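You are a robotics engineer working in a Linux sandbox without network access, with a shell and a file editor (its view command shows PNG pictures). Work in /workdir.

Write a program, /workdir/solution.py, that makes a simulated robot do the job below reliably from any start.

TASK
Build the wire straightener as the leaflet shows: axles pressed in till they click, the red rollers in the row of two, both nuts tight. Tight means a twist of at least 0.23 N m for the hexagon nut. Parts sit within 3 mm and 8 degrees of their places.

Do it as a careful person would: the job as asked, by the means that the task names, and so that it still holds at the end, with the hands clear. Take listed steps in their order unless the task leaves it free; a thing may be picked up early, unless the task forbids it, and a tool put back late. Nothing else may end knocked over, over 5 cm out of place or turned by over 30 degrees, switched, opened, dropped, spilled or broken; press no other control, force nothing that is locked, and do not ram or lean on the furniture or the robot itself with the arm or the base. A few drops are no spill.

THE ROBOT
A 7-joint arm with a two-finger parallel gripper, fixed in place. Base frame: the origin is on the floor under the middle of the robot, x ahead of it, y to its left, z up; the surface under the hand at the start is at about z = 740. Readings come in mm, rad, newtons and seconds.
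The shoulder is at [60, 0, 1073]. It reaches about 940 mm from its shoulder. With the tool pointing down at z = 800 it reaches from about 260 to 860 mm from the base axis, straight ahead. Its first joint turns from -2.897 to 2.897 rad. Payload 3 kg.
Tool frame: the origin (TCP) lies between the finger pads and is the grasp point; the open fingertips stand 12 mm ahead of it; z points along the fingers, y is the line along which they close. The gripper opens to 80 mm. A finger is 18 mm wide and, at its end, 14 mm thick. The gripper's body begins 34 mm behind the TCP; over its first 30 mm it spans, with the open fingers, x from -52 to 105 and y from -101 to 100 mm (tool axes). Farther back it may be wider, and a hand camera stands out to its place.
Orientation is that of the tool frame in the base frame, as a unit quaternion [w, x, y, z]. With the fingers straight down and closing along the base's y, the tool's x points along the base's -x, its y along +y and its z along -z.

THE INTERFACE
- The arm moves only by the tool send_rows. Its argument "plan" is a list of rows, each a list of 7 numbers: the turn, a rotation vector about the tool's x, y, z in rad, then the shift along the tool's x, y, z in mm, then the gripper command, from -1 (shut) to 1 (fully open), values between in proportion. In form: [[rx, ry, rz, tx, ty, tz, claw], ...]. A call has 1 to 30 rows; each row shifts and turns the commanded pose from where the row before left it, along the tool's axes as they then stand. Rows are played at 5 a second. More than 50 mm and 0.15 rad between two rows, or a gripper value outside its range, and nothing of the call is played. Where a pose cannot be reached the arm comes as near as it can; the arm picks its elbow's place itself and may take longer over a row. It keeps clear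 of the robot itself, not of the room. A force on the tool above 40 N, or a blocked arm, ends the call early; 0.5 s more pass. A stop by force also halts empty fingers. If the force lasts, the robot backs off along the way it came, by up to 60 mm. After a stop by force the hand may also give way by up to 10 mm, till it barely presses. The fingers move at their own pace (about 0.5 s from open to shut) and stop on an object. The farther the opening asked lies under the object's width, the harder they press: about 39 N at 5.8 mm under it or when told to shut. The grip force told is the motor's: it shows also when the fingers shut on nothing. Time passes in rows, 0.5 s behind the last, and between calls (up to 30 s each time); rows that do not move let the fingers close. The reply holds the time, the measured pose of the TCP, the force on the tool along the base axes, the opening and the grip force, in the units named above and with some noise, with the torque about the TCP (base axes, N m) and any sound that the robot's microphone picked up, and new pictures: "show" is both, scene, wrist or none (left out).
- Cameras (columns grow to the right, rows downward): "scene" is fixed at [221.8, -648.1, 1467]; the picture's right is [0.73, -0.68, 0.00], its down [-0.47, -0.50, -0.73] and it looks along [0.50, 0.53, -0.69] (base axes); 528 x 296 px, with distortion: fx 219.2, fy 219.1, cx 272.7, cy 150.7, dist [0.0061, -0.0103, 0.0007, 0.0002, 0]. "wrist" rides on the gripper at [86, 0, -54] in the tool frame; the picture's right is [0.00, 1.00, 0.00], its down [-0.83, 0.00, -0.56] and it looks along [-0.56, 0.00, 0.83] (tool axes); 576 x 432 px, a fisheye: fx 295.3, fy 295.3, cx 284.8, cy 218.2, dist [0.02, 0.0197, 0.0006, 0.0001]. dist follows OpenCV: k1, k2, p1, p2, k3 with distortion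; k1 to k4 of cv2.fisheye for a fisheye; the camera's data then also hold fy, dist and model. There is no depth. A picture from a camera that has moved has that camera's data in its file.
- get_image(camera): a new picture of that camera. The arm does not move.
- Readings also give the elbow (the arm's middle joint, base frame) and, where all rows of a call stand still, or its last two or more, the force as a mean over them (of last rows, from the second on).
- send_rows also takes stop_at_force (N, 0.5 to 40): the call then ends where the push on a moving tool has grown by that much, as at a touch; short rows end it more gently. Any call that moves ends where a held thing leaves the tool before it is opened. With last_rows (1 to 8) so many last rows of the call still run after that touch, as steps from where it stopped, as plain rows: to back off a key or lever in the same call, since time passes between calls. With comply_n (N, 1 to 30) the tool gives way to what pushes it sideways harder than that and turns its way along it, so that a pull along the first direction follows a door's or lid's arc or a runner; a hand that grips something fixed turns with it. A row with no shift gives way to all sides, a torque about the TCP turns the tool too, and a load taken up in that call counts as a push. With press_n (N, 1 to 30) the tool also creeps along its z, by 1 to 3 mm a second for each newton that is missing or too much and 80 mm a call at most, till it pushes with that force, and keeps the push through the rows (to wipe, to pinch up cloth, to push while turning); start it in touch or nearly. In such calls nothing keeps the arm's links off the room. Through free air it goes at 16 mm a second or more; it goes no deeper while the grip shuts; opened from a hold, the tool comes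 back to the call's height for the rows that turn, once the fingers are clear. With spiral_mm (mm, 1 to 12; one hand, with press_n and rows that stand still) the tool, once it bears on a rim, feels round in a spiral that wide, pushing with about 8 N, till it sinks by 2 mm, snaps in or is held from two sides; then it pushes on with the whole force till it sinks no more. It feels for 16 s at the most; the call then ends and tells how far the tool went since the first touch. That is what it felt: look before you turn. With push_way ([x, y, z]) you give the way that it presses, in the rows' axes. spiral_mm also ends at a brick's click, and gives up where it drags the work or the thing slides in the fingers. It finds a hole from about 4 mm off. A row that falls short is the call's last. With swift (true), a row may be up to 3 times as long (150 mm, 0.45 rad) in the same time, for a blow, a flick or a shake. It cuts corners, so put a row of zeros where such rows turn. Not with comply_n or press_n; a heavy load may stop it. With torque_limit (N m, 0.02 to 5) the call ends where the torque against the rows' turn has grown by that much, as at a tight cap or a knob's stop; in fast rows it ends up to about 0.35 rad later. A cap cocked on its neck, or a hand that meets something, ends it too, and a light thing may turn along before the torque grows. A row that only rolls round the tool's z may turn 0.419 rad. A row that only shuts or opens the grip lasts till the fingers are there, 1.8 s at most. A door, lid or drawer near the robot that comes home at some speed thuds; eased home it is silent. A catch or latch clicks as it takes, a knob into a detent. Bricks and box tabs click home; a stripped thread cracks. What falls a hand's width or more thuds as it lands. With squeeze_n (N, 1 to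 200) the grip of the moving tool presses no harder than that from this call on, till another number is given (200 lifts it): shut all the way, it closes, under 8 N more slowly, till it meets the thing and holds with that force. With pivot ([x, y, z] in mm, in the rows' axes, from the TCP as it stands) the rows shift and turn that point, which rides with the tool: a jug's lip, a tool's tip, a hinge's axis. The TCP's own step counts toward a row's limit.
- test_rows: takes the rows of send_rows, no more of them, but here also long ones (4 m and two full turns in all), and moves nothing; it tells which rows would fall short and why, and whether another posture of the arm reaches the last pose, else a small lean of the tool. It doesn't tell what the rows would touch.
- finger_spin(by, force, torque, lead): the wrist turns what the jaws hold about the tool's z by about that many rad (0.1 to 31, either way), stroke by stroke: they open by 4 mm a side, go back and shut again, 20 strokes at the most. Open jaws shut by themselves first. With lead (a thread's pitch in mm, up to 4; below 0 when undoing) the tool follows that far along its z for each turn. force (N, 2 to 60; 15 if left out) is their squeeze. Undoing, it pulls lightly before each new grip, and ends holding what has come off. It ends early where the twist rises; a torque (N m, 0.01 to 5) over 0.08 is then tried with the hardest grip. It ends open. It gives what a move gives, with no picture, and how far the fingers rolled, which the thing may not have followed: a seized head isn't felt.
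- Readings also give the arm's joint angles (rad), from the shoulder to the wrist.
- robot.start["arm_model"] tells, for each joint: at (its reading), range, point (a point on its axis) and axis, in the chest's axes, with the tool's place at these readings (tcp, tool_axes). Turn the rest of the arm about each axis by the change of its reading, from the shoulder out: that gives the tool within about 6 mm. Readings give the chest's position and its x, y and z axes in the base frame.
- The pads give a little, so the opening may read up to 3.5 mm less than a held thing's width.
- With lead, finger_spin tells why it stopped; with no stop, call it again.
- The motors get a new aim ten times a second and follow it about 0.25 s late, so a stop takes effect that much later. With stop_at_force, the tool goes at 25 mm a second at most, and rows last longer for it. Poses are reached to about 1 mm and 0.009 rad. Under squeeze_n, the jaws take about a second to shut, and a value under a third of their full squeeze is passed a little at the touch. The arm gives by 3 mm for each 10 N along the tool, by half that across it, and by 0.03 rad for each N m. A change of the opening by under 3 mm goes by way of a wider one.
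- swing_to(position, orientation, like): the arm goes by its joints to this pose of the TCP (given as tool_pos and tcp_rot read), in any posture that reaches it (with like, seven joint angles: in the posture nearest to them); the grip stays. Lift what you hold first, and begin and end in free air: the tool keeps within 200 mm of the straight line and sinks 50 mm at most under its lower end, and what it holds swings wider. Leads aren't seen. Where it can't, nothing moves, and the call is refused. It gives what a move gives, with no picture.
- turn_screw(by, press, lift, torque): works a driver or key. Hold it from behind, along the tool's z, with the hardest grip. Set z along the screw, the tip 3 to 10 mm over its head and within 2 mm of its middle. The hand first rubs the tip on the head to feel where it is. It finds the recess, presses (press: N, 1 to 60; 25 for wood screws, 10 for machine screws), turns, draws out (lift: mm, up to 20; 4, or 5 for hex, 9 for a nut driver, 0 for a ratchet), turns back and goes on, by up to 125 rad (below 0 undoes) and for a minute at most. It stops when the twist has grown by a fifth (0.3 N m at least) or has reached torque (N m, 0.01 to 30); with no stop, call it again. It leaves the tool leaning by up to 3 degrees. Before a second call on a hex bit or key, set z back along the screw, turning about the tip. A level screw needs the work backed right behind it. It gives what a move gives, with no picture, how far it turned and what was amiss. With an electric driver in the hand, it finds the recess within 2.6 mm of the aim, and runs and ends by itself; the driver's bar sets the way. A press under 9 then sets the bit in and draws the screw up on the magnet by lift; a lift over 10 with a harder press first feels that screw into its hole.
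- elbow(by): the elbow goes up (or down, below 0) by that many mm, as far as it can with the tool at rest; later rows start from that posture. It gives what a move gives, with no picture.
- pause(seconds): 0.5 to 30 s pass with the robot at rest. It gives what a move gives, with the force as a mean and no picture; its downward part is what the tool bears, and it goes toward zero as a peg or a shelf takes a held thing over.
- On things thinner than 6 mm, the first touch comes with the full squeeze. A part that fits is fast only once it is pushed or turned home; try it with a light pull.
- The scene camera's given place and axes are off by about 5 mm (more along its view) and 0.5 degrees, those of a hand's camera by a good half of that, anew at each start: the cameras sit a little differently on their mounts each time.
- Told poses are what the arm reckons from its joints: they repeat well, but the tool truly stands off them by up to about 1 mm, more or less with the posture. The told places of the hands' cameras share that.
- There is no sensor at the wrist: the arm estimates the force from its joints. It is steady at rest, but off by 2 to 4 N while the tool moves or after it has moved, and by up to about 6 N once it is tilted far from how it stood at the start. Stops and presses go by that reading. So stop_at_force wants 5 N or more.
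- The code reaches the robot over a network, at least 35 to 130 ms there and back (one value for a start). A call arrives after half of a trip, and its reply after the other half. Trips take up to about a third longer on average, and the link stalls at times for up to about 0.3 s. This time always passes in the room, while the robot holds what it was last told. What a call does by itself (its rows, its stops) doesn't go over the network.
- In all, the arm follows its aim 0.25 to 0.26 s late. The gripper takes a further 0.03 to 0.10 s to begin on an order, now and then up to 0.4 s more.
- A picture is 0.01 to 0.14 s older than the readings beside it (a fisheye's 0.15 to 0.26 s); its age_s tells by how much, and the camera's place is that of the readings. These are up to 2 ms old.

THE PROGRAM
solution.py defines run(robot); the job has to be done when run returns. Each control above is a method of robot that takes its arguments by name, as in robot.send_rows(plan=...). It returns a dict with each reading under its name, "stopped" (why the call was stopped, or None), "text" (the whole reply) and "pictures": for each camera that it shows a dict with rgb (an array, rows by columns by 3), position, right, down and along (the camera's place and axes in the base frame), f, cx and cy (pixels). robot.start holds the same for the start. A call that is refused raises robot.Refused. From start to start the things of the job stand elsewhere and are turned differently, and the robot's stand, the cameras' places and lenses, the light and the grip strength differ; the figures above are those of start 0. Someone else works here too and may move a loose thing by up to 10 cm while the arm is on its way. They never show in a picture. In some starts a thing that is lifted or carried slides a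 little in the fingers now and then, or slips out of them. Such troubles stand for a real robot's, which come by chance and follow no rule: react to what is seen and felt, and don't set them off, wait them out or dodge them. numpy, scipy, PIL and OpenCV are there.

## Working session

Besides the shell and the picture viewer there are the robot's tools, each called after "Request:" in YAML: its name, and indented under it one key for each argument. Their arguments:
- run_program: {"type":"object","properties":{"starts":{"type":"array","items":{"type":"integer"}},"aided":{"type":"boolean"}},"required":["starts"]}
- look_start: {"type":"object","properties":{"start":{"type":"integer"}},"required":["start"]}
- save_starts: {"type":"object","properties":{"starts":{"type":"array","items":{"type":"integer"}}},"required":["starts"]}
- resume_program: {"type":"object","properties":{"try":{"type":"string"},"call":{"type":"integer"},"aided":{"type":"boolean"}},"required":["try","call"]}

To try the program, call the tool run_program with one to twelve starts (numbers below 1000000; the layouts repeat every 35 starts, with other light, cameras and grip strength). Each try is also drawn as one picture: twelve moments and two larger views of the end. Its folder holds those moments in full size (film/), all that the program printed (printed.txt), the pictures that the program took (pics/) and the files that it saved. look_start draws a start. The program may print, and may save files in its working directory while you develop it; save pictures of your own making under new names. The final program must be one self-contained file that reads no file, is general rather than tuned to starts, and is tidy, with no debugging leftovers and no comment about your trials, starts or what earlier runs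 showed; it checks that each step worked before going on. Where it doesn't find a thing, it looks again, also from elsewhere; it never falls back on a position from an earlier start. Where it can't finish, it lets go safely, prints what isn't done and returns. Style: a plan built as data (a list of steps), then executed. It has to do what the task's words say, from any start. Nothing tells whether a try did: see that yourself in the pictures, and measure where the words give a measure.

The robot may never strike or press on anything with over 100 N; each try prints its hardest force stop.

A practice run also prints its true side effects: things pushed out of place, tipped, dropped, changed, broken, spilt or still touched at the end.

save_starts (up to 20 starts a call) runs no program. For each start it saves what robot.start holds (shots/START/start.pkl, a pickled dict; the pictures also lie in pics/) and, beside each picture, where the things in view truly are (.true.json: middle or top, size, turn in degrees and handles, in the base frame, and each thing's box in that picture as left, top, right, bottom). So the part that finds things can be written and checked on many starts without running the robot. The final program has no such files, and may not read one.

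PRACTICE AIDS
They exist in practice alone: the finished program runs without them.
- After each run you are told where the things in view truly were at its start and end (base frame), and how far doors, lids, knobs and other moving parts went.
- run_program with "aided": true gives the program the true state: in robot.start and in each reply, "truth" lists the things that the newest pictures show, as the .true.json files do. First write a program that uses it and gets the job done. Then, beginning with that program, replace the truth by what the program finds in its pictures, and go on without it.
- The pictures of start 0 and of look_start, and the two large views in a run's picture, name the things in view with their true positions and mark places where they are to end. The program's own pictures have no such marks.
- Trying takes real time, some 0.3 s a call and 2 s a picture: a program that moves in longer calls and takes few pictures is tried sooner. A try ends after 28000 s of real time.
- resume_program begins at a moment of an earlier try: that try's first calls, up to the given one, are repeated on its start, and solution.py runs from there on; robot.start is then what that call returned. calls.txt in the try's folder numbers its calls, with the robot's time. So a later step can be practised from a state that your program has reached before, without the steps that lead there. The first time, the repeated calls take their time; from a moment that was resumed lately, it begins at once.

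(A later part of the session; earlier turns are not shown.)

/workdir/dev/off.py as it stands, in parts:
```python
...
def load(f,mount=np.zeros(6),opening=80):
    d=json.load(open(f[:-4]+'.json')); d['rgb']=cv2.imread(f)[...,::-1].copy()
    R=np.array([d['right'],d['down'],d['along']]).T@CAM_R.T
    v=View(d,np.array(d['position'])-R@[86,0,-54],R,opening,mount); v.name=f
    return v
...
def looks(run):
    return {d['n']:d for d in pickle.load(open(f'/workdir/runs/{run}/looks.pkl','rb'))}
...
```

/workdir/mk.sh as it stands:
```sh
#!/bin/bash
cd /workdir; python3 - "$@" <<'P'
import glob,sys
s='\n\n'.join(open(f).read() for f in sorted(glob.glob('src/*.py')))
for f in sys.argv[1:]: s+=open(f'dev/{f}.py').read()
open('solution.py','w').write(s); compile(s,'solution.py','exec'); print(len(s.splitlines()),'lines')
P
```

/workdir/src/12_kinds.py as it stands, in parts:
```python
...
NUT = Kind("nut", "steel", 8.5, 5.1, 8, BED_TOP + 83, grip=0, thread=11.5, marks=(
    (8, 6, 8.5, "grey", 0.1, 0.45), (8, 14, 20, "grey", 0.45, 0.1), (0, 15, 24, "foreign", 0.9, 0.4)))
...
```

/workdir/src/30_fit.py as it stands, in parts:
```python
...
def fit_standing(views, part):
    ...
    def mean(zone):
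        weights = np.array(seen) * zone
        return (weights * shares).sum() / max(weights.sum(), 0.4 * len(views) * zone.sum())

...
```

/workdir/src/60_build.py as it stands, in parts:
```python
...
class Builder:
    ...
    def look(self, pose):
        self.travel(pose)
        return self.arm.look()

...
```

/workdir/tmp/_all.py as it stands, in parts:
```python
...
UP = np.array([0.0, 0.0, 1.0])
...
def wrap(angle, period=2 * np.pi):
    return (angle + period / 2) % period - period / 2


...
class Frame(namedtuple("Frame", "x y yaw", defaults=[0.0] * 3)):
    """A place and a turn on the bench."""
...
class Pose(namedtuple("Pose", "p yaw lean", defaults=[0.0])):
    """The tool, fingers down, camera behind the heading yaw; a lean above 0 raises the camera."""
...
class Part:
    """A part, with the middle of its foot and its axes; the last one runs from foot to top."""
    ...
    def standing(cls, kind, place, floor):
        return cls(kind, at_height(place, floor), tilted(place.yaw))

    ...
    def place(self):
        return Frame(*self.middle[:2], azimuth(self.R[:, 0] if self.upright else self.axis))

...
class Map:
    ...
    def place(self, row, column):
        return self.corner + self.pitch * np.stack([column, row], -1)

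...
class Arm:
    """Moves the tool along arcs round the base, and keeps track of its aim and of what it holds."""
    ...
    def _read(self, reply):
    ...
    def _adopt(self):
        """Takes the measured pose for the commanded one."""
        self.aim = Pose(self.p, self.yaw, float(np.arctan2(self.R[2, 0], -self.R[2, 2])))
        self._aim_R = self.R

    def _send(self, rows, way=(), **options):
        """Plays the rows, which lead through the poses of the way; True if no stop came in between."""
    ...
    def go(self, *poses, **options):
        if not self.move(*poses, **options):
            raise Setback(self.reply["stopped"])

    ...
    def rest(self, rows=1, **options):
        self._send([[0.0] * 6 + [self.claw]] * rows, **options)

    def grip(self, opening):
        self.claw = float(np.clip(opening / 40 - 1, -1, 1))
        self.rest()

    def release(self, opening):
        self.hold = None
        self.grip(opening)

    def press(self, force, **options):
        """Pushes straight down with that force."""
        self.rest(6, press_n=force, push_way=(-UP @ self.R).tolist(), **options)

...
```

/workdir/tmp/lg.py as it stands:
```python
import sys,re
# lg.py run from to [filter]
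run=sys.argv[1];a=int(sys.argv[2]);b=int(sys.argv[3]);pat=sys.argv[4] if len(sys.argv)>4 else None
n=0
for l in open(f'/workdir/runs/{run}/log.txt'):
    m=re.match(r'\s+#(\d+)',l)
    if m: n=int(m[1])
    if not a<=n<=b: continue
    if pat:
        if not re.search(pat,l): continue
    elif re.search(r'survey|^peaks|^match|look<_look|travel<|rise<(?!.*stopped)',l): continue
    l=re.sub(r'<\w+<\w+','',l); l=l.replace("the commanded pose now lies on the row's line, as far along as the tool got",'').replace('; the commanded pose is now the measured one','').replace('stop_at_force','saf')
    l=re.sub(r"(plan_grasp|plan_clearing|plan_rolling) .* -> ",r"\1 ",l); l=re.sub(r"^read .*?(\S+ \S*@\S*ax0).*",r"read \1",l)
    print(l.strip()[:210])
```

```bash
cd /workdir; cat dev/n1.py dev/n2.py; python3 tmp/lg.py 025_start14 0 2000 'roll<screw|roll<take' | cut -c1-130 | awk '{print $1,$5,$6,$7,$(NF-1)}' | tail -30 | tr '\n' ';'; python3 - <<'E'
import pickle
for r in ('025_start13','025_start14'):
    L=pickle.load(open(f'/workdir/runs/{r}/looks.pkl','rb')); print(L[-1]['mount'].tolist(),L[-1]['bed'],L[-1]['n'])
E
```

```text
def run(robot):
    arm = Arm(robot)
    c = arm.p.copy(); c[2] = 854.0
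    print(arm.p, arm.yaw, robot.start['joint angles'])
    def mz(n=10):
        rs = [arm._rest() for _ in range(n)]
        arm._read(rs[-1])
        return np.mean([r['moment'][2] for r in rs]), np.std([r['moment'][2] for r in rs]), rs[-1]['wrist_force'], rs[-1]['finger_force']
    def nut():
        v = arm.look()
        f, s = fit_part([v], NUT, Frame(c[0], c[1], 0), 841)
        print('nut', np.round(f[:2], 1), round(np.degrees(wrap(f.yaw, np.pi / 3)), 1), round(s, 2))
        return f
    arm.grip(32)
    for stroke in range(3):
        arm.move(Pose(c + 25 * UP, 0.5))
        f = nut()
        yaw = 0.5 + wrap(f.yaw - 0.5, np.pi / 3)
        arm.move(Pose(c + 25 * UP, yaw), Pose(c - stroke * 0.5 * UP, yaw), step=10)
        print('open', mz())
        arm.grip(0)
        print('shut', arm.opening, arm.p, mz())
        for k in range(1, 10):
            arm.move(arm.aim._replace(yaw=yaw - 0.05 * k))
            m = mz(8)
            print(k, round(yaw - arm.yaw, 3), arm.opening, round(m[0], 2), round(m[1], 2), m[2:])
        arm.look()
        arm.grip(32)
    arm.move(Pose(c + 25 * UP, 0.5))
    nut()


def run(robot):
    arm = Arm(robot); arm.mount = np.array([-3.7324533219021685, -3.098681201310975, -0.8586808273469511, -0.0017122537737650244, -0.0005880299222675615, 0.0007475817592621069])
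    old = arm._read
    def rd(r):
        old(r)
        if r.get('stopped'): print('STOP', r['time_s'], r['stopped'], r['tool_pos'], r['wrist_force'], r['opening'])
    arm._read = rd
    q7 = robot.start['joint angles']
    c = np.array([578.6, 195.8, 853.3]); print(arm.p, arm.yaw, q7)
    arm.claw = 28 / 40 - 1
    y0 = arm.yaw + 2 * np.pi / 3
    arm.roll(y0 - arm.yaw)
    def nut(tag):
        arm.release(44)
        arm.go(Pose(c + 25 * UP, y0), step=10)
        v = arm.look()
        f, s = fit_standing([v], Part.standing(NUT, Frame(c[0], c[1], 0), 841))
        a = wrap(f.place.yaw - y0, np.pi / 3)
        print(tag, 'nut', np.round(f.foot[:2], 1), round(np.degrees(a), 1), round(s, 2))
        arm.go(Pose(c + 25 * UP, y0 + a), Pose(c, y0 + a), step=10)
        return y0 + a
    def shut(sq):
        arm.claw = -1.0; arm._rest(8, squeeze_n=sq)
    def stroke(sq, turn, by=np.pi / 3):
        shut(sq); o = arm.opening
        n = int(by / turn) + 1; os = []
        for half in range(2):
            way = [arm.aim._replace(yaw=arm.aim.yaw - by / 2 * (k + 1) / n) for k in range(n)]
            m = max(n // 2, 1)
            way = [arm.aim._replace(yaw=arm.aim.yaw - by / 2 * (k + 1) / m) for k in range(m)]
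            arm._send([[0.0, 0.0, by / 2 / m, 0.0, 0.0, 0.0, -1.0]] * m, way)
            os.append((arm.opening, arm.reply['moment'][2], arm.reply['finger_force']))
        print('  stroke', sq, turn, o, os)
        return os[0][0] > o + 0.8
    nut('start')
    for _ in range(8):
        forced = stroke(8, 0.1)
        nut('free')
        if forced: break
    for sq in (8, 14, 20, 26, 200, 200):
        stroke(sq, 0.03); nut(sq)
    for _ in range(3):
        stroke(200, 0.3, 1.6); yaw = nut('fast')
    shut(200)
    res = {0: [], 0.04: [], 0.08: [], 0.14: []}
    for rep in range(4):
        for a in res:
            arm.go(arm.aim._replace(yaw=yaw - a)); arm._rest(3)
            res[a].append(arm.reply['moment'][2])
    for a in res: print(a, round(np.mean(res[a]), 3), round(np.std(res[a]), 3))
    nut('end')
#605 p[343.9, 465.2, 853.8] o18.4;#607 p[343.6, 465.1, 853.6] o28.4;#655 p[533.9, 292.7, 862.4] o28.4;#658 p[531.9, 293.2, 861.3] o16.2;#659 p[532.7, 293.6, 861.4] o16.2;#661 p[533.9, 292.2, 864.1] o28.4;#664 p[532.2, 293.1, 863.0] o15.8;#665 p[532.9, 293.4, 862.7] o15.8;#667 p[533.9, 291.8, 863.6] o28.1;#670 p[532.3, 293.1, 862.7] o15.8;#671 p[532.8, 293.2, 862.5] o15.8;#673 p[533.5, 292.2, 862.0] o28.1;#676 p[532.3, 293.1, 860.5] o15.8;#677 p[532.8, 293.2, 860.3] o15.8;#679 p[533.8, 292.5, 859.4] o28.1;#682 p[532.1, 293.2, 858.0] o15.8;#683 p[532.8, 293.7, 858.2] o15.8;#685 p[533.7, 292.0, 857.8] o28.1;#688 p[532.3, 292.9, 856.9] o15.8;#689 p[532.8, 293.1, 856.8] o15.8;#691 p[534.7, 292.1, 857.1] o28.1;#694 p[531.9, 293.8, 856.0] o15.8;#695 p[532.7, 293.9, 856.1] o15.8;#697 p[534.4, 292.1, 855.9] o28.1;#700 p[534.3, 289.6, 855.4] o17.3;#701 p[533.0, 290.8, 855.3] o18.0;#703 p[535.1, 291.6, 854.8] o28.1;#706 p[534.1, 290.1, 855.3] o16.9;#707 p[532.9, 291.9, 855.3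] o18.0;#709 p[534.2, 292.3, 853.9] o28.1;[1.1342417184416596, -0.6063370950697927, 4.087009034241762, 0.004720599211867583, -0.0006237120014834886, 0.006961163603240583] (np.float64(441.62853613054904), np.float64(356.23164987938776), np.float64(5.500024681584355)) 643
[0.1389090730311041, 0.5537132488273552, -4.334537288879446, -0.002786133825427366, -0.0018030173546882112, -0.000820931715419345] (np.float64(436.8529780760077), np.float64(378.33071251532283), np.float64(5.530973446141612)) 643
```

```bash
cd /workdir; cat runs/019_start8/printed.txt | cut -c1-160; cat runs/020_start8/printed.txt | cut -c1-160; diff <(tail -50 runs/020_start8/solution.py) <(tail -50 dev/n2.py) | head -70
```

```text
[578.8 195.9 854.6] -1.8361808754785678 [0.979, 0.443, -0.604, 2.19, 0.431, 0.623, 1.901]
start nut [579.4 196.7] -1.1 0.74
  stroke 8 0.1 16.8 [(16.8, 0.17, 6.9), (17.7, 0.13, 9.9)]
free nut [578.7 196.5] 5.5 0.69
  stroke 8 0.1 16.8 [(19.1, 0.14, 9.3), (17.5, 0.11, 8.0)]
free nut [579.4 196.6] 3.7 0.78
  stroke 8 0.03 17.0 [(19.1, -0.01, 9.9), (17.2, 0.13, 7.8)]
8 nut [579.  196.4] 2.6 0.78
  stroke 14 0.03 16.8 [(19.1, 0.27, 16.4), (17.2, -0.04, 14.2)]
14 nut [578.8 196.7] -0.1 0.61
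  stroke 20 0.03 16.6 [(18.6, 0.19, 19.2), (17.5, -0.1, 17.9)]
20 nut [579.1 196.5] -7.8 0.65
  stroke 26 0.03 16.6 [(18.6, 0.06, 30.0), (16.8, -0.12, 24.1)]
26 nut [579.2 196.6] -10.5 0.67
  stroke 200 0.03 16.3 [(18.6, 0.12, 30.9), (17.0, -0.04, 31.2)]
200 nut [579.2 196.7] -15.8 0.7
  stroke 200 0.03 16.6 [(18.6, 0.22, 30.6), (16.6, 0.27, 31.4)]
200 nut [578.8 196.7] -17.6 0.65
  stroke 200 0.3 16.6 [(17.7, -0.12, 31.3), (18.6, 0.06, 30.5)]
fast nut [579.  196.3] -15.6 0.74
  stroke 200 0.3 16.3 [(17.9, -0.03, 30.6), (18.6, 0.1, 31.0)]
fast nut [579.2 196.3] -16.5 0.63
  stroke 200 0.3 16.6 [(17.9, -0.09, 31.5), (18.6, 0.11, 31.0)]
fast nut [579.1 196.7] -16.4 0.76
0 -0.06 0.121
0.04 0.114 0.131
0.08 0.255 0.112
0.14 0.292 0.074
end nut [579.  196.6] -21.6 0.7
[578.8 195.9 854.6] -1.8361808754785678 [0.979, 0.443, -0.604, 2.19, 0.431, 0.623, 1.901]
start nut [579.2 196.9] -0.6 0.74
  stroke 8 0.1 16.8 [(16.8, 0.2, 6.8), (17.5, 0.14, 9.7)]
free nut [578.8 196.6] 5.9 0.67
  stroke 8 0.1 16.8 [(19.1, 0.2, 9.1), (17.5, 0.14, 7.8)]
free nut [578.8 196.8] 2.1 0.72
  stroke 8 0.03 16.8 [(19.1, -0.01, 9.7), (16.8, 0.14, 6.6)]
8 nut [578.9 196.8] 0.3 0.67
  stroke 14 0.03 16.8 [(19.1, 0.17, 15.4), (17.2, -0.08, 13.5)]
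14 nut [579.  196.7] -1.5 0.74
  stroke 20 0.03 16.6 [(18.9, 0.27, 19.5), (17.5, -0.13, 18.2)]
20 nut [579.  196.4] -8.5 0.7
  stroke 26 0.03 16.6 [(18.6, 0.18, 29.1), (16.8, -0.02, 23.6)]
26 nut [578.7 196.4] -12.3 0.65
  stroke 200 0.03 16.6 [(18.6, 0.22, 30.9), (16.8, -0.14, 31.0)]
200 nut [578.9 196.6] -15.2 0.7
  stroke 200 0.03 16.6 [(18.6, 0.24, 30.7), (16.6, 0.08, 31.0)]
200 nut [579.  196.3] -14.1 0.72
  stroke 200 0.3 16.6 [(17.9, 0.07, 31.3), (18.4, 0.12, 31.0)]
fast nut [578.9 196.3] -12.7 0.76
  stroke 200 0.3 16.6 [(18.2, -0.08, 31.5), (18.6, 0.12, 31.3)]
fast nut [579.6 196.4] -9.4 0.7
  stroke 200 0.3 17.0 [(18.4, 0.05, 31.2), (18.6, 0.04, 31.0)]
fast nut [579.  196.5] -15.4 0.78
0 0.008 0.096
0.04 0.225 0.092
0.08 0.28 0.075
0.14 0.325 0.049
end nut [579.3 196.6] -19.8 0.72
```

```bash
cd /workdir; python3 - <<'E'
import pickle
d=pickle.load(open('/workdir/shots/13/start.pkl','rb')); print(d.keys()); print(d['text'][:600])
E
cat > dev/n3.py <<'E'


def run(robot):
    arm = Arm(robot); arm.mount = np.array([1.1342417184416596, -0.6063370950697927, 4.087009034241762, 0.004720599211867583, -0.0006237120014834886, 0.006961163603240583])
    c = np.array([532.0, 266.0, 853.8]); y0 = arm.yaw + 0.5
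    print(arm.p, arm.yaw)
    def nut(tag):
        arm.release(50)
        vs = []
        for d in (-0.5, 0.5):
            arm.go(Pose(c + 22 * UP, y0 + d), step=10); vs.append(arm.look())
        f, s = fit_standing(vs, Part.standing(NUT, Frame(c[0], c[1], 0), 841))
        a = wrap(f.place.yaw - y0, np.pi / 3)
        print(tag, 'nut', round(np.degrees(a), 1), round(s, 2))
        arm.go(Pose(c + 22 * UP, y0 + a), Pose(c, y0 + a), step=10)
        return y0 + a
    def to(yaw): arm.go(Pose(c, yaw))
    def mz(n=12):
        r = []
        for _ in range(n): arm.rest(); r.append(arm.reply['moment'][2])
        return round(np.mean(r), 3)
    y = nut('start')
    arm.grip(0); print('flat', arm.opening, mz())
    for a in (0.07, 0.14, 0.21):
        to(y - a); print(a, arm.opening, mz())
    y = nut('static')
    for rep in range(2):
        for k in range(4):
            arm.grip(0); arm.go(Pose(c, y - 0.25), turn=0.012); arm.release(26); to(y)
        y = nut('slow slides')
    for rep in range(2):
        arm.grip(0)
        for k in range(6):
            arm.go(Pose(c, y - 0.2), turn=0.05); arm.go(Pose(c, y - 0.03), turn=0.1)
        y = nut('rocking')
    for a in (0.12, 0.2):
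        to(y - a)
        for k in range(6):
            arm.release(50); arm.grip(0)
        print(arm.opening)
        y = nut(f'hammer {a}')
    for rep in range(2):
        arm.grip(0); arm.press(25); print(arm.p, arm.opening)
        arm._send([[0, 0, 0.012, 0, 0, 0, -1]] * 25, press_n=25); print(arm.p, arm.opening, arm.reply['stopped']); arm.press(2)
        y = nut('pressed')
    r = robot.finger_spin(by=1.0, force=60, torque=0.4, lead=1.5); arm._read(r); arm._adopt(); print([l for l in r['text'].split('\n') if len(l) > 60 and not l.startswith(('joint', 'chest'))])
    y = nut('spin')
E
./mk.sh n3
```

```text
dict_keys(['stopped', 'text', 'time_s', 'tool_pos', 'tcp_rot', 'wrist_force', 'moment', 'opening', 'finger_force', 'joint angles', 'elbow', 'chest position', 'chest axes', 'pictures', 'arm_model'])
time_s: 0.0
tool_pos: [304.2, 470.1, 1084.3]
tcp_rot: [0.0, 0.0, 1.0, 0.0]
wrist_force: [0.0, 0.0, 0.0]
moment: [0.0, 0.0, 0.0]
opening: 79.9
finger_force: 0.0
joint angles: [1.091, -0.063, 0.0, 2.108, 0.0, 1.096, 1.093]
elbow: [89.0, 55.9, 1394.2]
chest position: [0.1, 0.0, 1073.0]
chest axes: [[1.0, 0.0, 0.0], [0.0, 1.0, 0.0], [0.0, 0.0, 1.0]]
1715 lines
```

Request:
resume_program:
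  try: "025_start13"
  call: 750

```text
start 13: the program ran to its end; ended at 1446 s after 211 calls; force stops 0; side effects: none; picture: runs/028_start13/film.png
truly, at the start (base frame, mm): straightener bed middle [442.0, 357.0, 800.0], turned -45.0 degrees; bronze liner middle [135.0, 641.0, 778.0], turned 128.0 degrees; silver grooved roller middle [771.0, 295.0, 776.0], turned 148.0 degrees; bronze liner middle [558.0, 396.0, 778.0], turned -147.0 degrees; silver grooved roller middle [746.0, 164.0, 776.0], turned -36.0 degrees; bronze liner middle [278.0, 782.0, 778.0], turned 18.0 degrees; silver grooved roller middle [588.0, 180.0, 776.0], turned 116.0 degrees; bronze liner middle [159.0, 476.0, 778.0], turned -106.0 degrees; red grooved roller middle [654.0, 262.0, 776.0], turned 169.0 degrees; bronze liner middle [103.0, 415.0, 778.0], turned 141.0 degrees; red grooved roller middle [859.0, 149.0, 776.0], turned -38.0 degrees; black spacer tube middle [127.0, 527.0, 778.0], turned -27.0 degrees; black spacer tube middle [201.0, 524.0, 778.0], turned 120.0 degrees; top plate middle [319.0, 249.0, 754.0], turned -55.0 degrees; roller axle middle [215.0, 661.0, 794.0], turned -48.0 degrees; roller axle middle [243.0, 630.0, 794.0], turned -48.0 degrees
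truly, at the end (base frame, mm): straightener bed middle [442.0, 357.0, 800.0], turned -45.0 degrees; silver grooved roller middle [518.0, 321.0, 797.0], turned 73.0 degrees; silver grooved roller middle [406.0, 434.0, 797.0], turned 70.0 degrees; silver grooved roller middle [463.0, 377.0, 797.0], turned -109.0 degrees; red grooved roller middle [449.0, 309.0, 797.0], turned -98.0 degrees; black spacer tube middle [532.0, 266.0, 796.0], turned -148.0 degrees; top plate middle [441.0, 357.0, 849.0], turned -45.0 degrees; roller axle middle [406.0, 434.0, 795.0], turned -137.0 degrees; roller axle middle [462.0, 377.0, 795.0], turned -107.0 degrees; roller axle middle [519.0, 321.0, 795.0], turned -77.0 degrees; roller axle middle [449.0, 308.0, 795.0], turned -77.0 degrees; hexagon nut middle [532.0, 266.0, 845.0], turned -27.0 degrees; hexagon nut middle [351.0, 447.0, 845.0], turned -105.0 degrees; straightener leaflet middle [614.0, 554.0, 873.0], turned -42.0 degrees; spanner rest middle [522.0, -18.0, 747.0], turned -47.0 degrees; bench spanner middle [522.0, -19.0, 757.0], turned -47.0 degrees
[531.9 266.3 853.7] 2.6094393094057073
start nut 19.7 0.56
flat 16.8 0.033
0.07 16.6 -0.003
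0.14 17.0 -0.045
0.21 17.3 0.135
static nut 20.8 0.56
slow slides nut 16.8 0.55
slow slides nut 8.2 0.52
rocking nut 8.6 0.56
rocking nut 9.0 0.52
17.3
hammer 0.12 nut 11.4 0.53
17.5
hammer 0.2 nut 17.9 0.51
[531.7 265.8 853.2] 17.3
[532.6 266.  853.3] 17.3 None
pressed nut 5.8 0.55
[531.6 265.8 853.2] 16.6
[532.6 266.  853.4] 18.2 None
pressed nut 5.3 0.53
[]
spin nut 5.6 0.52
```

```bash
cd /workdir; cat > dev/n3.py <<'E'


def run(robot):
    arm = Arm(robot)
    c = np.array([532.0, 266.0, 853.8]); y0 = arm.yaw + 0.5; Y = [y0 + np.radians(16)]
    def to(yaw, **k): arm.go(Pose(c, yaw), **k)
    def shut(sq=200):
        arm.claw = -1.0; arm.rest(1 if sq == 200 else 6, squeeze_n=sq)
    def nut(tag):
        arm.release(34); to(Y[0]); D = []
        shut(7)
        for a in (0.1, 0.16, 0.22, 0.28, 0.34, 0, -0.1, -0.16, -0.22, -0.28, -0.34):
            to(Y[0] + a); D.append((arm.yaw, arm.opening))
        D = np.array(D)
        r = least_squares(lambda v: v[1] + 19.6 * np.cos(np.pi / 6 - np.abs(D[:, 0] - v[0])) - D[:, 1], [Y[0], 0])
        Y[0] = r.x[0]
        print(tag, round(np.degrees(Y[0] - y0), 1), np.round([r.x[1], r.fun.std()], 2))
        arm.claw = -0.15; arm.rest(3, squeeze_n=200); to(Y[0])
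        return Y[0]
    def slides(sq, n):
        for k in range(n):
            shut(sq); to(Y[0] - 0.25, turn=0.012); arm.release(26); to(Y[0])
    nut('start'); y = nut('again')
    for rep in range(2):
        slides(200, 3); y = nut('slides')
    shut()
    for k in range(8):
        to(y - 0.2, turn=0.05); to(y - 0.03, turn=0.1)
    y = nut('rocking')
    for a in (0.12, 0.22):
        to(y - a)
        for k in range(6):
            arm.release(50); arm.grip(0)
        y = nut(f'hammer {a}')
    for rep in range(3):
        shut(); arm.press(25)
        arm._send([[0, 0, 0.012, 0, 0, 0, -1]] * 25, press_n=25); arm.press(2)
        y = nut('pressed')
    for rep in range(3):
        shut(); to(y + 0.3, turn=0.02); y = nut('undo')
    for sq in (12, 12, 18, 18, 200, 200, 200):
        slides(sq, 2); y = nut(f'slides {sq}')
E
./mk.sh n3
```

```text
1710 lines
```

Request:
resume_program:
  try: "025_start13"
  call: 750

```text
start 13: the program ran to its end; ended at 1785 s after 461 calls; force stops 0; side effects: none; picture: runs/029_start13/film.png
truly, at the start (base frame, mm): straightener bed middle [442.0, 357.0, 800.0], turned -45.0 degrees; bronze liner middle [135.0, 641.0, 778.0], turned 128.0 degrees; silver grooved roller middle [771.0, 295.0, 776.0], turned 148.0 degrees; bronze liner middle [558.0, 396.0, 778.0], turned -147.0 degrees; silver grooved roller middle [746.0, 164.0, 776.0], turned -36.0 degrees; bronze liner middle [278.0, 782.0, 778.0], turned 18.0 degrees; silver grooved roller middle [588.0, 180.0, 776.0], turned 116.0 degrees; bronze liner middle [159.0, 476.0, 778.0], turned -106.0 degrees; red grooved roller middle [654.0, 262.0, 776.0], turned 169.0 degrees; bronze liner middle [103.0, 415.0, 778.0], turned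 141.0 degrees; red grooved roller middle [859.0, 149.0, 776.0], turned -38.0 degrees; black spacer tube middle [127.0, 527.0, 778.0], turned -27.0 degrees; black spacer tube middle [201.0, 524.0, 778.0], turned 120.0 degrees; top plate middle [319.0, 249.0, 754.0], turned -55.0 degrees; roller axle middle [215.0, 661.0, 794.0], turned -48.0 degrees; roller axle middle [243.0, 630.0, 794.0], turned -48.0 degrees
truly, at the end (base frame, mm): straightener bed middle [442.0, 357.0, 800.0], turned -45.0 degrees; silver grooved roller middle [518.0, 321.0, 797.0], turned 73.0 degrees; silver grooved roller middle [406.0, 434.0, 797.0], turned 70.0 degrees; silver grooved roller middle [463.0, 377.0, 797.0], turned -109.0 degrees; black spacer tube middle [532.0, 266.0, 796.0], turned -148.0 degrees; top plate middle [441.0, 357.0, 849.0], turned -45.0 degrees; roller axle middle [406.0, 434.0, 795.0], turned -137.0 degrees; roller axle middle [462.0, 377.0, 795.0], turned -107.0 degrees; roller axle middle [519.0, 321.0, 795.0], turned -77.0 degrees; roller axle middle [449.0, 308.0, 795.0], turned -77.0 degrees; hexagon nut middle [532.0, 266.0, 845.0], turned -27.0 degrees; hexagon nut middle [351.0, 447.0, 845.0], turned -105.0 degrees; straightener leaflet middle [614.0, 554.0, 873.0], turned -42.0 degrees; spanner rest middle [522.0, -18.0, 747.0], turned -47.0 degrees; bench spanner middle [522.0, -19.0, 757.0], turned -47.0 degrees; stores carton middle [899.0, 361.0, 782.0], turned -50.0 degrees
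start 16.4 [-0.31  0.06]
again 16.6 [-0.28  0.06]
slides 14.2 [-0.27  0.09]
slides 12.8 [-0.2   0.06]
rocking 11.4 [-0.27  0.08]
hammer 0.12 11.2 [-0.28  0.06]
hammer 0.22 11.2 [-0.28  0.05]
pressed 8.0 [-0.28  0.09]
pressed 5.2 [-0.26  0.11]
pressed 3.1 [-0.28  0.07]
undo 4.2 [-0.27  0.09]
undo 4.9 [-0.28  0.09]
undo 5.7 [-0.28  0.08]
slides 12 6.4 [-0.29  0.07]
slides 12 6.4 [-0.27  0.05]
slides 18 6.3 [-0.28  0.06]
slides 18 6.2 [-0.28  0.05]
slides 200 5.8 [-0.3   0.07]
slides 200 5.6 [-0.25  0.12]
slides 200 4.7 [-0.27  0.1 ]
```

```bash
cd /workdir; ls -la --time-style=full-iso runs/029_start13 | head -8; awk 'NR>1{d=$2-p; if(d>3.5) printf "%s:%.1f ",$1,d} {p=$2}' runs/029_start13/calls.txt | tail -c 600; grep -n "def roll" -A6 src/50_arm.py
```

```text
total 1208
drwxr-xr-x  3 agent agent    4096 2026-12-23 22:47:41.974214299 +0000 .
drwxr-xr-x 67 agent agent    4096 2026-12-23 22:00:15.406078215 +0000 ..
-rw-r--r--  1 agent agent   27252 1970-01-01 00:00:00.000000000 +0000 calls.txt
drwxr-xr-x  2 agent agent    4096 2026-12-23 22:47:41.658214284 +0000 film
-rw-r--r--  1 agent agent 1111229 1970-01-01 00:00:00.000000000 +0000 film.png
-rw-r--r--  1 agent agent     537 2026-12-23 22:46:50.102211819 +0000 printed.txt
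-rw-r--r--  1 agent agent   77203 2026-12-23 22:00:15.414545734 +0000 solution.py
35:14.5 47:3.8 67:4.1 87:4.4 147:4.2 151:4.8 156:4.5 167:4.7 171:4.8 187:5.7 191:4.8 196:3.7 207:4.0 211:4.8 227:6.4 231:4.8 251:5.1 267:5.5 271:5.1 287:3.7 291:4.6 296:4.3 307:5.3 311:4.7 327:5.4 331:4.6 336:4.1 347:4.6 351:4.7 371:4.6 409:6.5 482:5.6 484:5.6 486:5.6 488:5.6 500:4.6 520:12.3 541:13.1 562:12.8 583:13.4 604:6.1 607:3.8 735:5.6 737:5.6 739:5.6 741:5.5 784:4.8 788:4.7 792:4.7 812:4.8 816:4.8 820:4.7 932:5.5 952:5.5 972:5.5 991:3.6 1045:4.8 1049:4.8 1069:4.8 1073:4.8 1093:4.7 1097:4.8 1117:4.7 1121:4.8 1141:4.7 1145:4.7 1165:4.7 1169:4.7 1189:4.7 1193:4.8 98:    def roll(self, angle):
99-        """Turns the upright tool about its own axis, anticlockwise as seen from above."""
100-        count = int(abs(angle) / 0.4) + 1
101-        way = [self.aim._replace(yaw=self.aim.yaw + angle * (k + 1) / count) for k in range(count)]
102-        self._send([[0.0, 0.0, -angle / count, 0.0, 0.0, 0.0, self.claw]] * count, way)
103-
104-    def rest(self, rows=1, **options):
```

```bash
cd /workdir && ls && wc -l src/* && cat mk.sh && cat src/10_core.py src/12_kinds.py
```

```text
dev
mk.sh
old
pics
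runs
shots
solution.py
src
start0
tmp
   35 src/10_core.py
   50 src/12_kinds.py
  155 src/15_geometry.py
  113 src/20_view.py
  211 src/30_fit.py
  114 src/35_find.py
  193 src/40_scene.py
  177 src/45_hand.py
  125 src/50_arm.py
  477 src/60_build.py
 1650 total
#!/bin/bash
cd /workdir; python3 - "$@" <<'P'
import glob,sys
s='\n\n'.join(open(f).read() for f in sorted(glob.glob('src/*.py')))
for f in sys.argv[1:]: s+=open(f'dev/{f}.py').read()
open('solution.py','w').write(s); compile(s,'solution.py','exec'); print(len(s.splitlines()),'lines')
P
"""Builds the wire straightener in the leaflet's order. Lengths are in mm, angles in rad."""
from collections import namedtuple
from copy import copy
from dataclasses import dataclass
from functools import lru_cache, partial
from itertools import islice, product

import cv2
import numpy as np
from scipy import ndimage
from scipy.optimize import least_squares, minimize
from scipy.spatial import cKDTree
from scipy.spatial.distance import cdist
from scipy.spatial.transform import Rotation

UP = np.array([0.0, 0.0, 1.0])
SHOULDER = np.array([60.0, 0.0, 1073.0])
TABLE = 740.0
BED_TOP = TABLE + 18
RACK_FLOOR = TABLE + 4
RACK_TOP = TABLE + 30
REST_TOP = TABLE + 14
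AXLE_TOP = TABLE + 106
STUD_TOP = TABLE + 120
BED_SIZE = np.array([296.0, 120.0])
PLATE_SIZE = np.array([288.0, 86.0])
HANDLE_SIZE = np.array([60.0, 16.0])
RACK_SIZE = np.array([210.0, 42.0])
SPANNER_SIZE = np.array([215.0, 32.0])
REST_SIZE = np.array([92.0, 34.0])
ROW_OF_THREE = np.array([[-80.0, 29.0], [0.0, 29.0], [80.0, 29.0]])
ROW_OF_TWO = np.array([[-40.0, -29.0], [40.0, -29.0]])
HOLES = np.vstack([ROW_OF_THREE, ROW_OF_TWO])
STUDS = np.array([[-128.0, 0.0], [128.0, 0.0]])
PITCH = 1.5
@dataclass(frozen=True)
class Kind:
    """A sort of part. Its foot passes the height mouth on the way down to the height seat.

    The fingers take it grip mm under its top. Each mark is a ring by which it is known from
    above: height over the foot, inner and outer radius, material, the share of that material
    which rules the part out and the share which confirms it.
    """
    name: str
    colour: str
    radius: float
    bore: float
    height: float
    seat: float
    mouth: float = STUD_TOP
    grip: float = 16.0
    flange: float = 0.0
    thread: float = 0.0
    marks: tuple = ()


STUD = Kind("stud", "steel", 5, 0, 102, BED_TOP)
AXLE = Kind("axle", "steel", 6, 0, 100, BED_TOP - 12, BED_TOP, grip=18, marks=(
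    (100, 0, 4, "steel", 0.15, 0.8), (100, 9, 14, "steel", 1.0, 0.3)))
LINER = Kind("bronze liner", "bronze", 10, 6.3, 76, BED_TOP, AXLE_TOP, flange=6, marks=(
    (3, 6, 13, "bronze", 0.15, 0.9), (3, 21, 27, "bronze", 0.9, 0.3), (40, 0, 8, "bronze", 0.15, 0.9),
    (70, 0, 8, "bronze", 0.15, 0.7), (76, 15, 20, "bronze", 1.0, 0.4)))
SPACER = Kind("spacer tube", "black", 12, 5.5, 77, BED_TOP, grip=7, marks=(
    (5, 0, 9, "black", 0.15, 0.8), (5, 17, 22, "black", 0.9, 0.3), (40, 0, 9, "black", 0.15, 0.8),
    (77, 0, 4, "black", 0.15, 0.9), (77, 17, 22, "black", 0.9, 0.3)))
RED = Kind("red roller", "red", 26, 10.75, 72, BED_TOP + 3, AXLE_TOP, marks=(
    (72, 14, 24, "red", 0.15, 0.9), (72, 0, 8, "red", 1.0, 0.3), (72, 30, 36, "red", 1.0, 0.4),
    (30, 10, 22, "red", 0.15, 0.8)))
SILVER = Kind("silver roller", "steel", 26, 10.75, 72, BED_TOP + 3, AXLE_TOP, marks=(
    (72, 14, 24, "steel", 0.15, 0.9), (72, 0, 8, "black", 0.1, 0.7), (72, 30, 36, "steel", 1.0, 0.4)))
PLATE = Kind("top plate", "steel", 8, 0, 28, BED_TOP + 77, grip=8)
NUT = Kind("nut", "steel", 8.5, 5.1, 8, BED_TOP + 83, grip=0, thread=11.5, marks=(
    (8, 6, 8.5, "grey", 0.1, 0.45), (8, 14, 20, "grey", 0.45, 0.1), (0, 15, 24, "foreign", 0.9, 0.4)))
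SPANNER = Kind("spanner", "steel", 8.3, 9.2, 8, REST_TOP, grip=0)
ROUND = (RED, SILVER, LINER, SPACER, AXLE)
FLAT = (PLATE, SPANNER)

Step = namedtuple("Step", "kind seat")
PLAN = [*(Step(AXLE, hole) for hole in HOLES),
        *(Step(LINER, hole) for hole in HOLES),
        *(Step(SPACER, stud) for stud in STUDS),
        *(Step(RED, hole) for hole in ROW_OF_TWO),
        *(Step(SILVER, hole) for hole in ROW_OF_THREE),
        Step(PLATE, np.zeros(2)),
        *(Step(NUT, stud) for stud in STUDS)]
```

```bash
cd /workdir && cat src/50_arm.py
```

```text
# Moving

class Setback(Exception):
    """A step went wrong, but may work at another try."""


class Arm:
    """Moves the tool along arcs round the base, and keeps track of its aim and of what it holds."""

    def __init__(self, robot):
        self.robot = robot
        self.mount = np.zeros(6)
        self.claw = 1.0
        self.yaw = 0.0
        self.hold = None
        self.clicked = False
        self._read(robot.start)
        self._adopt()

    def _read(self, reply):
        self.reply = reply
        w, x, y, z = reply["tcp_rot"]
        self.p = np.array(reply["tool_pos"], float)
        self.R = Rotation.from_quat([x, y, z, w]).as_matrix()
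        self.yaw += wrap(azimuth(self.R[:, 1]) - np.pi / 2 - self.yaw)
        self.opening = reply["opening"]
        self.clicked |= "snap" in reply["text"]

    def _adopt(self):
        """Takes the measured pose for the commanded one."""
        self.aim = Pose(self.p, self.yaw, float(np.arctan2(self.R[2, 0], -self.R[2, 2])))
        self._aim_R = self.R

    def _send(self, rows, way=(), **options):
        """Plays the rows, which lead through the poses of the way; True if no stop came in between."""
        try:
            self._read(self.robot.send_rows(plan=rows, **options))
        except self.robot.Refused as refusal:
            raise Setback(f"a move was refused: {refusal}")
        end, stopped = way[-1] if way else self.aim, self.reply["stopped"]
        if way:
            reached = min(way, key=self._gap).yaw if stopped else end.yaw
            self.yaw = reached + wrap(self.yaw - reached)
        if stopped or "press_n" in options or self._gap(end) > 8:
            self._adopt()
        elif way:
            error = Rotation.from_matrix(end.R.T @ self.R).as_rotvec()
            self.aim = end.shifted(0.25 * (self.p - end.p))
            self._aim_R = end.R @ Rotation.from_rotvec(0.25 * error).as_matrix()
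        if self.hold and self.opening < self.hold.width - 6:
            name = self.hold.kind.name
            self.release(80)
            raise Setback(f"the {name} slipped out of the fingers")
        return not stopped

    def _gap(self, pose):
        return np.linalg.norm(pose.p - self.p) + 100 * np.linalg.norm(pose.R - self.R)

    def path(self, poses, step=45.0, turn=0.13):
        """The poses on the way through these, at most a step and a turn apart."""
        def polar(pose):
            return np.array([np.hypot(*pose.p[:2]), azimuth(pose.p), pose.p[2], pose.yaw, pose.lean])

        way = []
        for start, end in zip([self.aim, *poses], poses):
            a, b = polar(start), polar(end)
            d = b - a
            length = np.linalg.norm([d[0], d[1] * max(a[0], b[0]), d[2]])
            count = int(max(length / step, np.hypot(d[3], d[4]) / turn)) + 1
            way += [Pose(heading(az) * r + z * UP, yaw, lean)
                    for r, az, z, yaw, lean in np.linspace(a, b, count + 1)[1:]]
        return way

    def _rows(self, way):
        rows, p, R = [], self.aim.p, self._aim_R
        for pose in way:
            spin = Rotation.from_matrix(R.T @ pose.R).as_rotvec()
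            rows.append([*spin.tolist(), *(R.T @ (pose.p - p)).tolist(), self.claw])
            p, R = pose.p, pose.R
        return rows

    def reaches(self, *poses):
        try:
            reply = self.robot.test_rows(plan=self._rows(self.path(poses, 150, 0.45)))
        except self.robot.Refused:
            return False
        return "would fall short" not in reply

    def move(self, *poses, step=45.0, turn=0.13, **options):
        """Goes through the poses; True if no stop came in between."""
        way = self.path(poses, step, turn)
        return all(self._send(self._rows(way[k:k + 30]), way[k:k + 30], **options) for k in range(0, len(way), 30))

    def go(self, *poses, **options):
        if not self.move(*poses, **options):
            raise Setback(self.reply["stopped"])

    def roll(self, angle):
        """Turns the upright tool about its own axis, anticlockwise as seen from above."""
        count = int(abs(angle) / 0.4) + 1
        way = [self.aim._replace(yaw=self.aim.yaw + angle * (k + 1) / count) for k in range(count)]
        self._send([[0.0, 0.0, -angle / count, 0.0, 0.0, 0.0, self.claw]] * count, way)

    def rest(self, rows=1, **options):
        self._send([[0.0] * 6 + [self.claw]] * rows, **options)

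    def grip(self, opening):
        self.claw = float(np.clip(opening / 40 - 1, -1, 1))
        self.rest()

    def release(self, opening):
        self.hold = None
        self.grip(opening)

    def press(self, force, **options):
        """Pushes straight down with that force."""
        self.rest(6, press_n=force, push_way=(-UP @ self.R).tolist(), **options)

    def look(self):
        self.rest(show="wrist")
        return View(self.reply["pictures"]["wrist"], self.p, self.R, self.opening, self.mount)

    @property
    def held(self):
        return self.hold.at(self.p, self.R)
```

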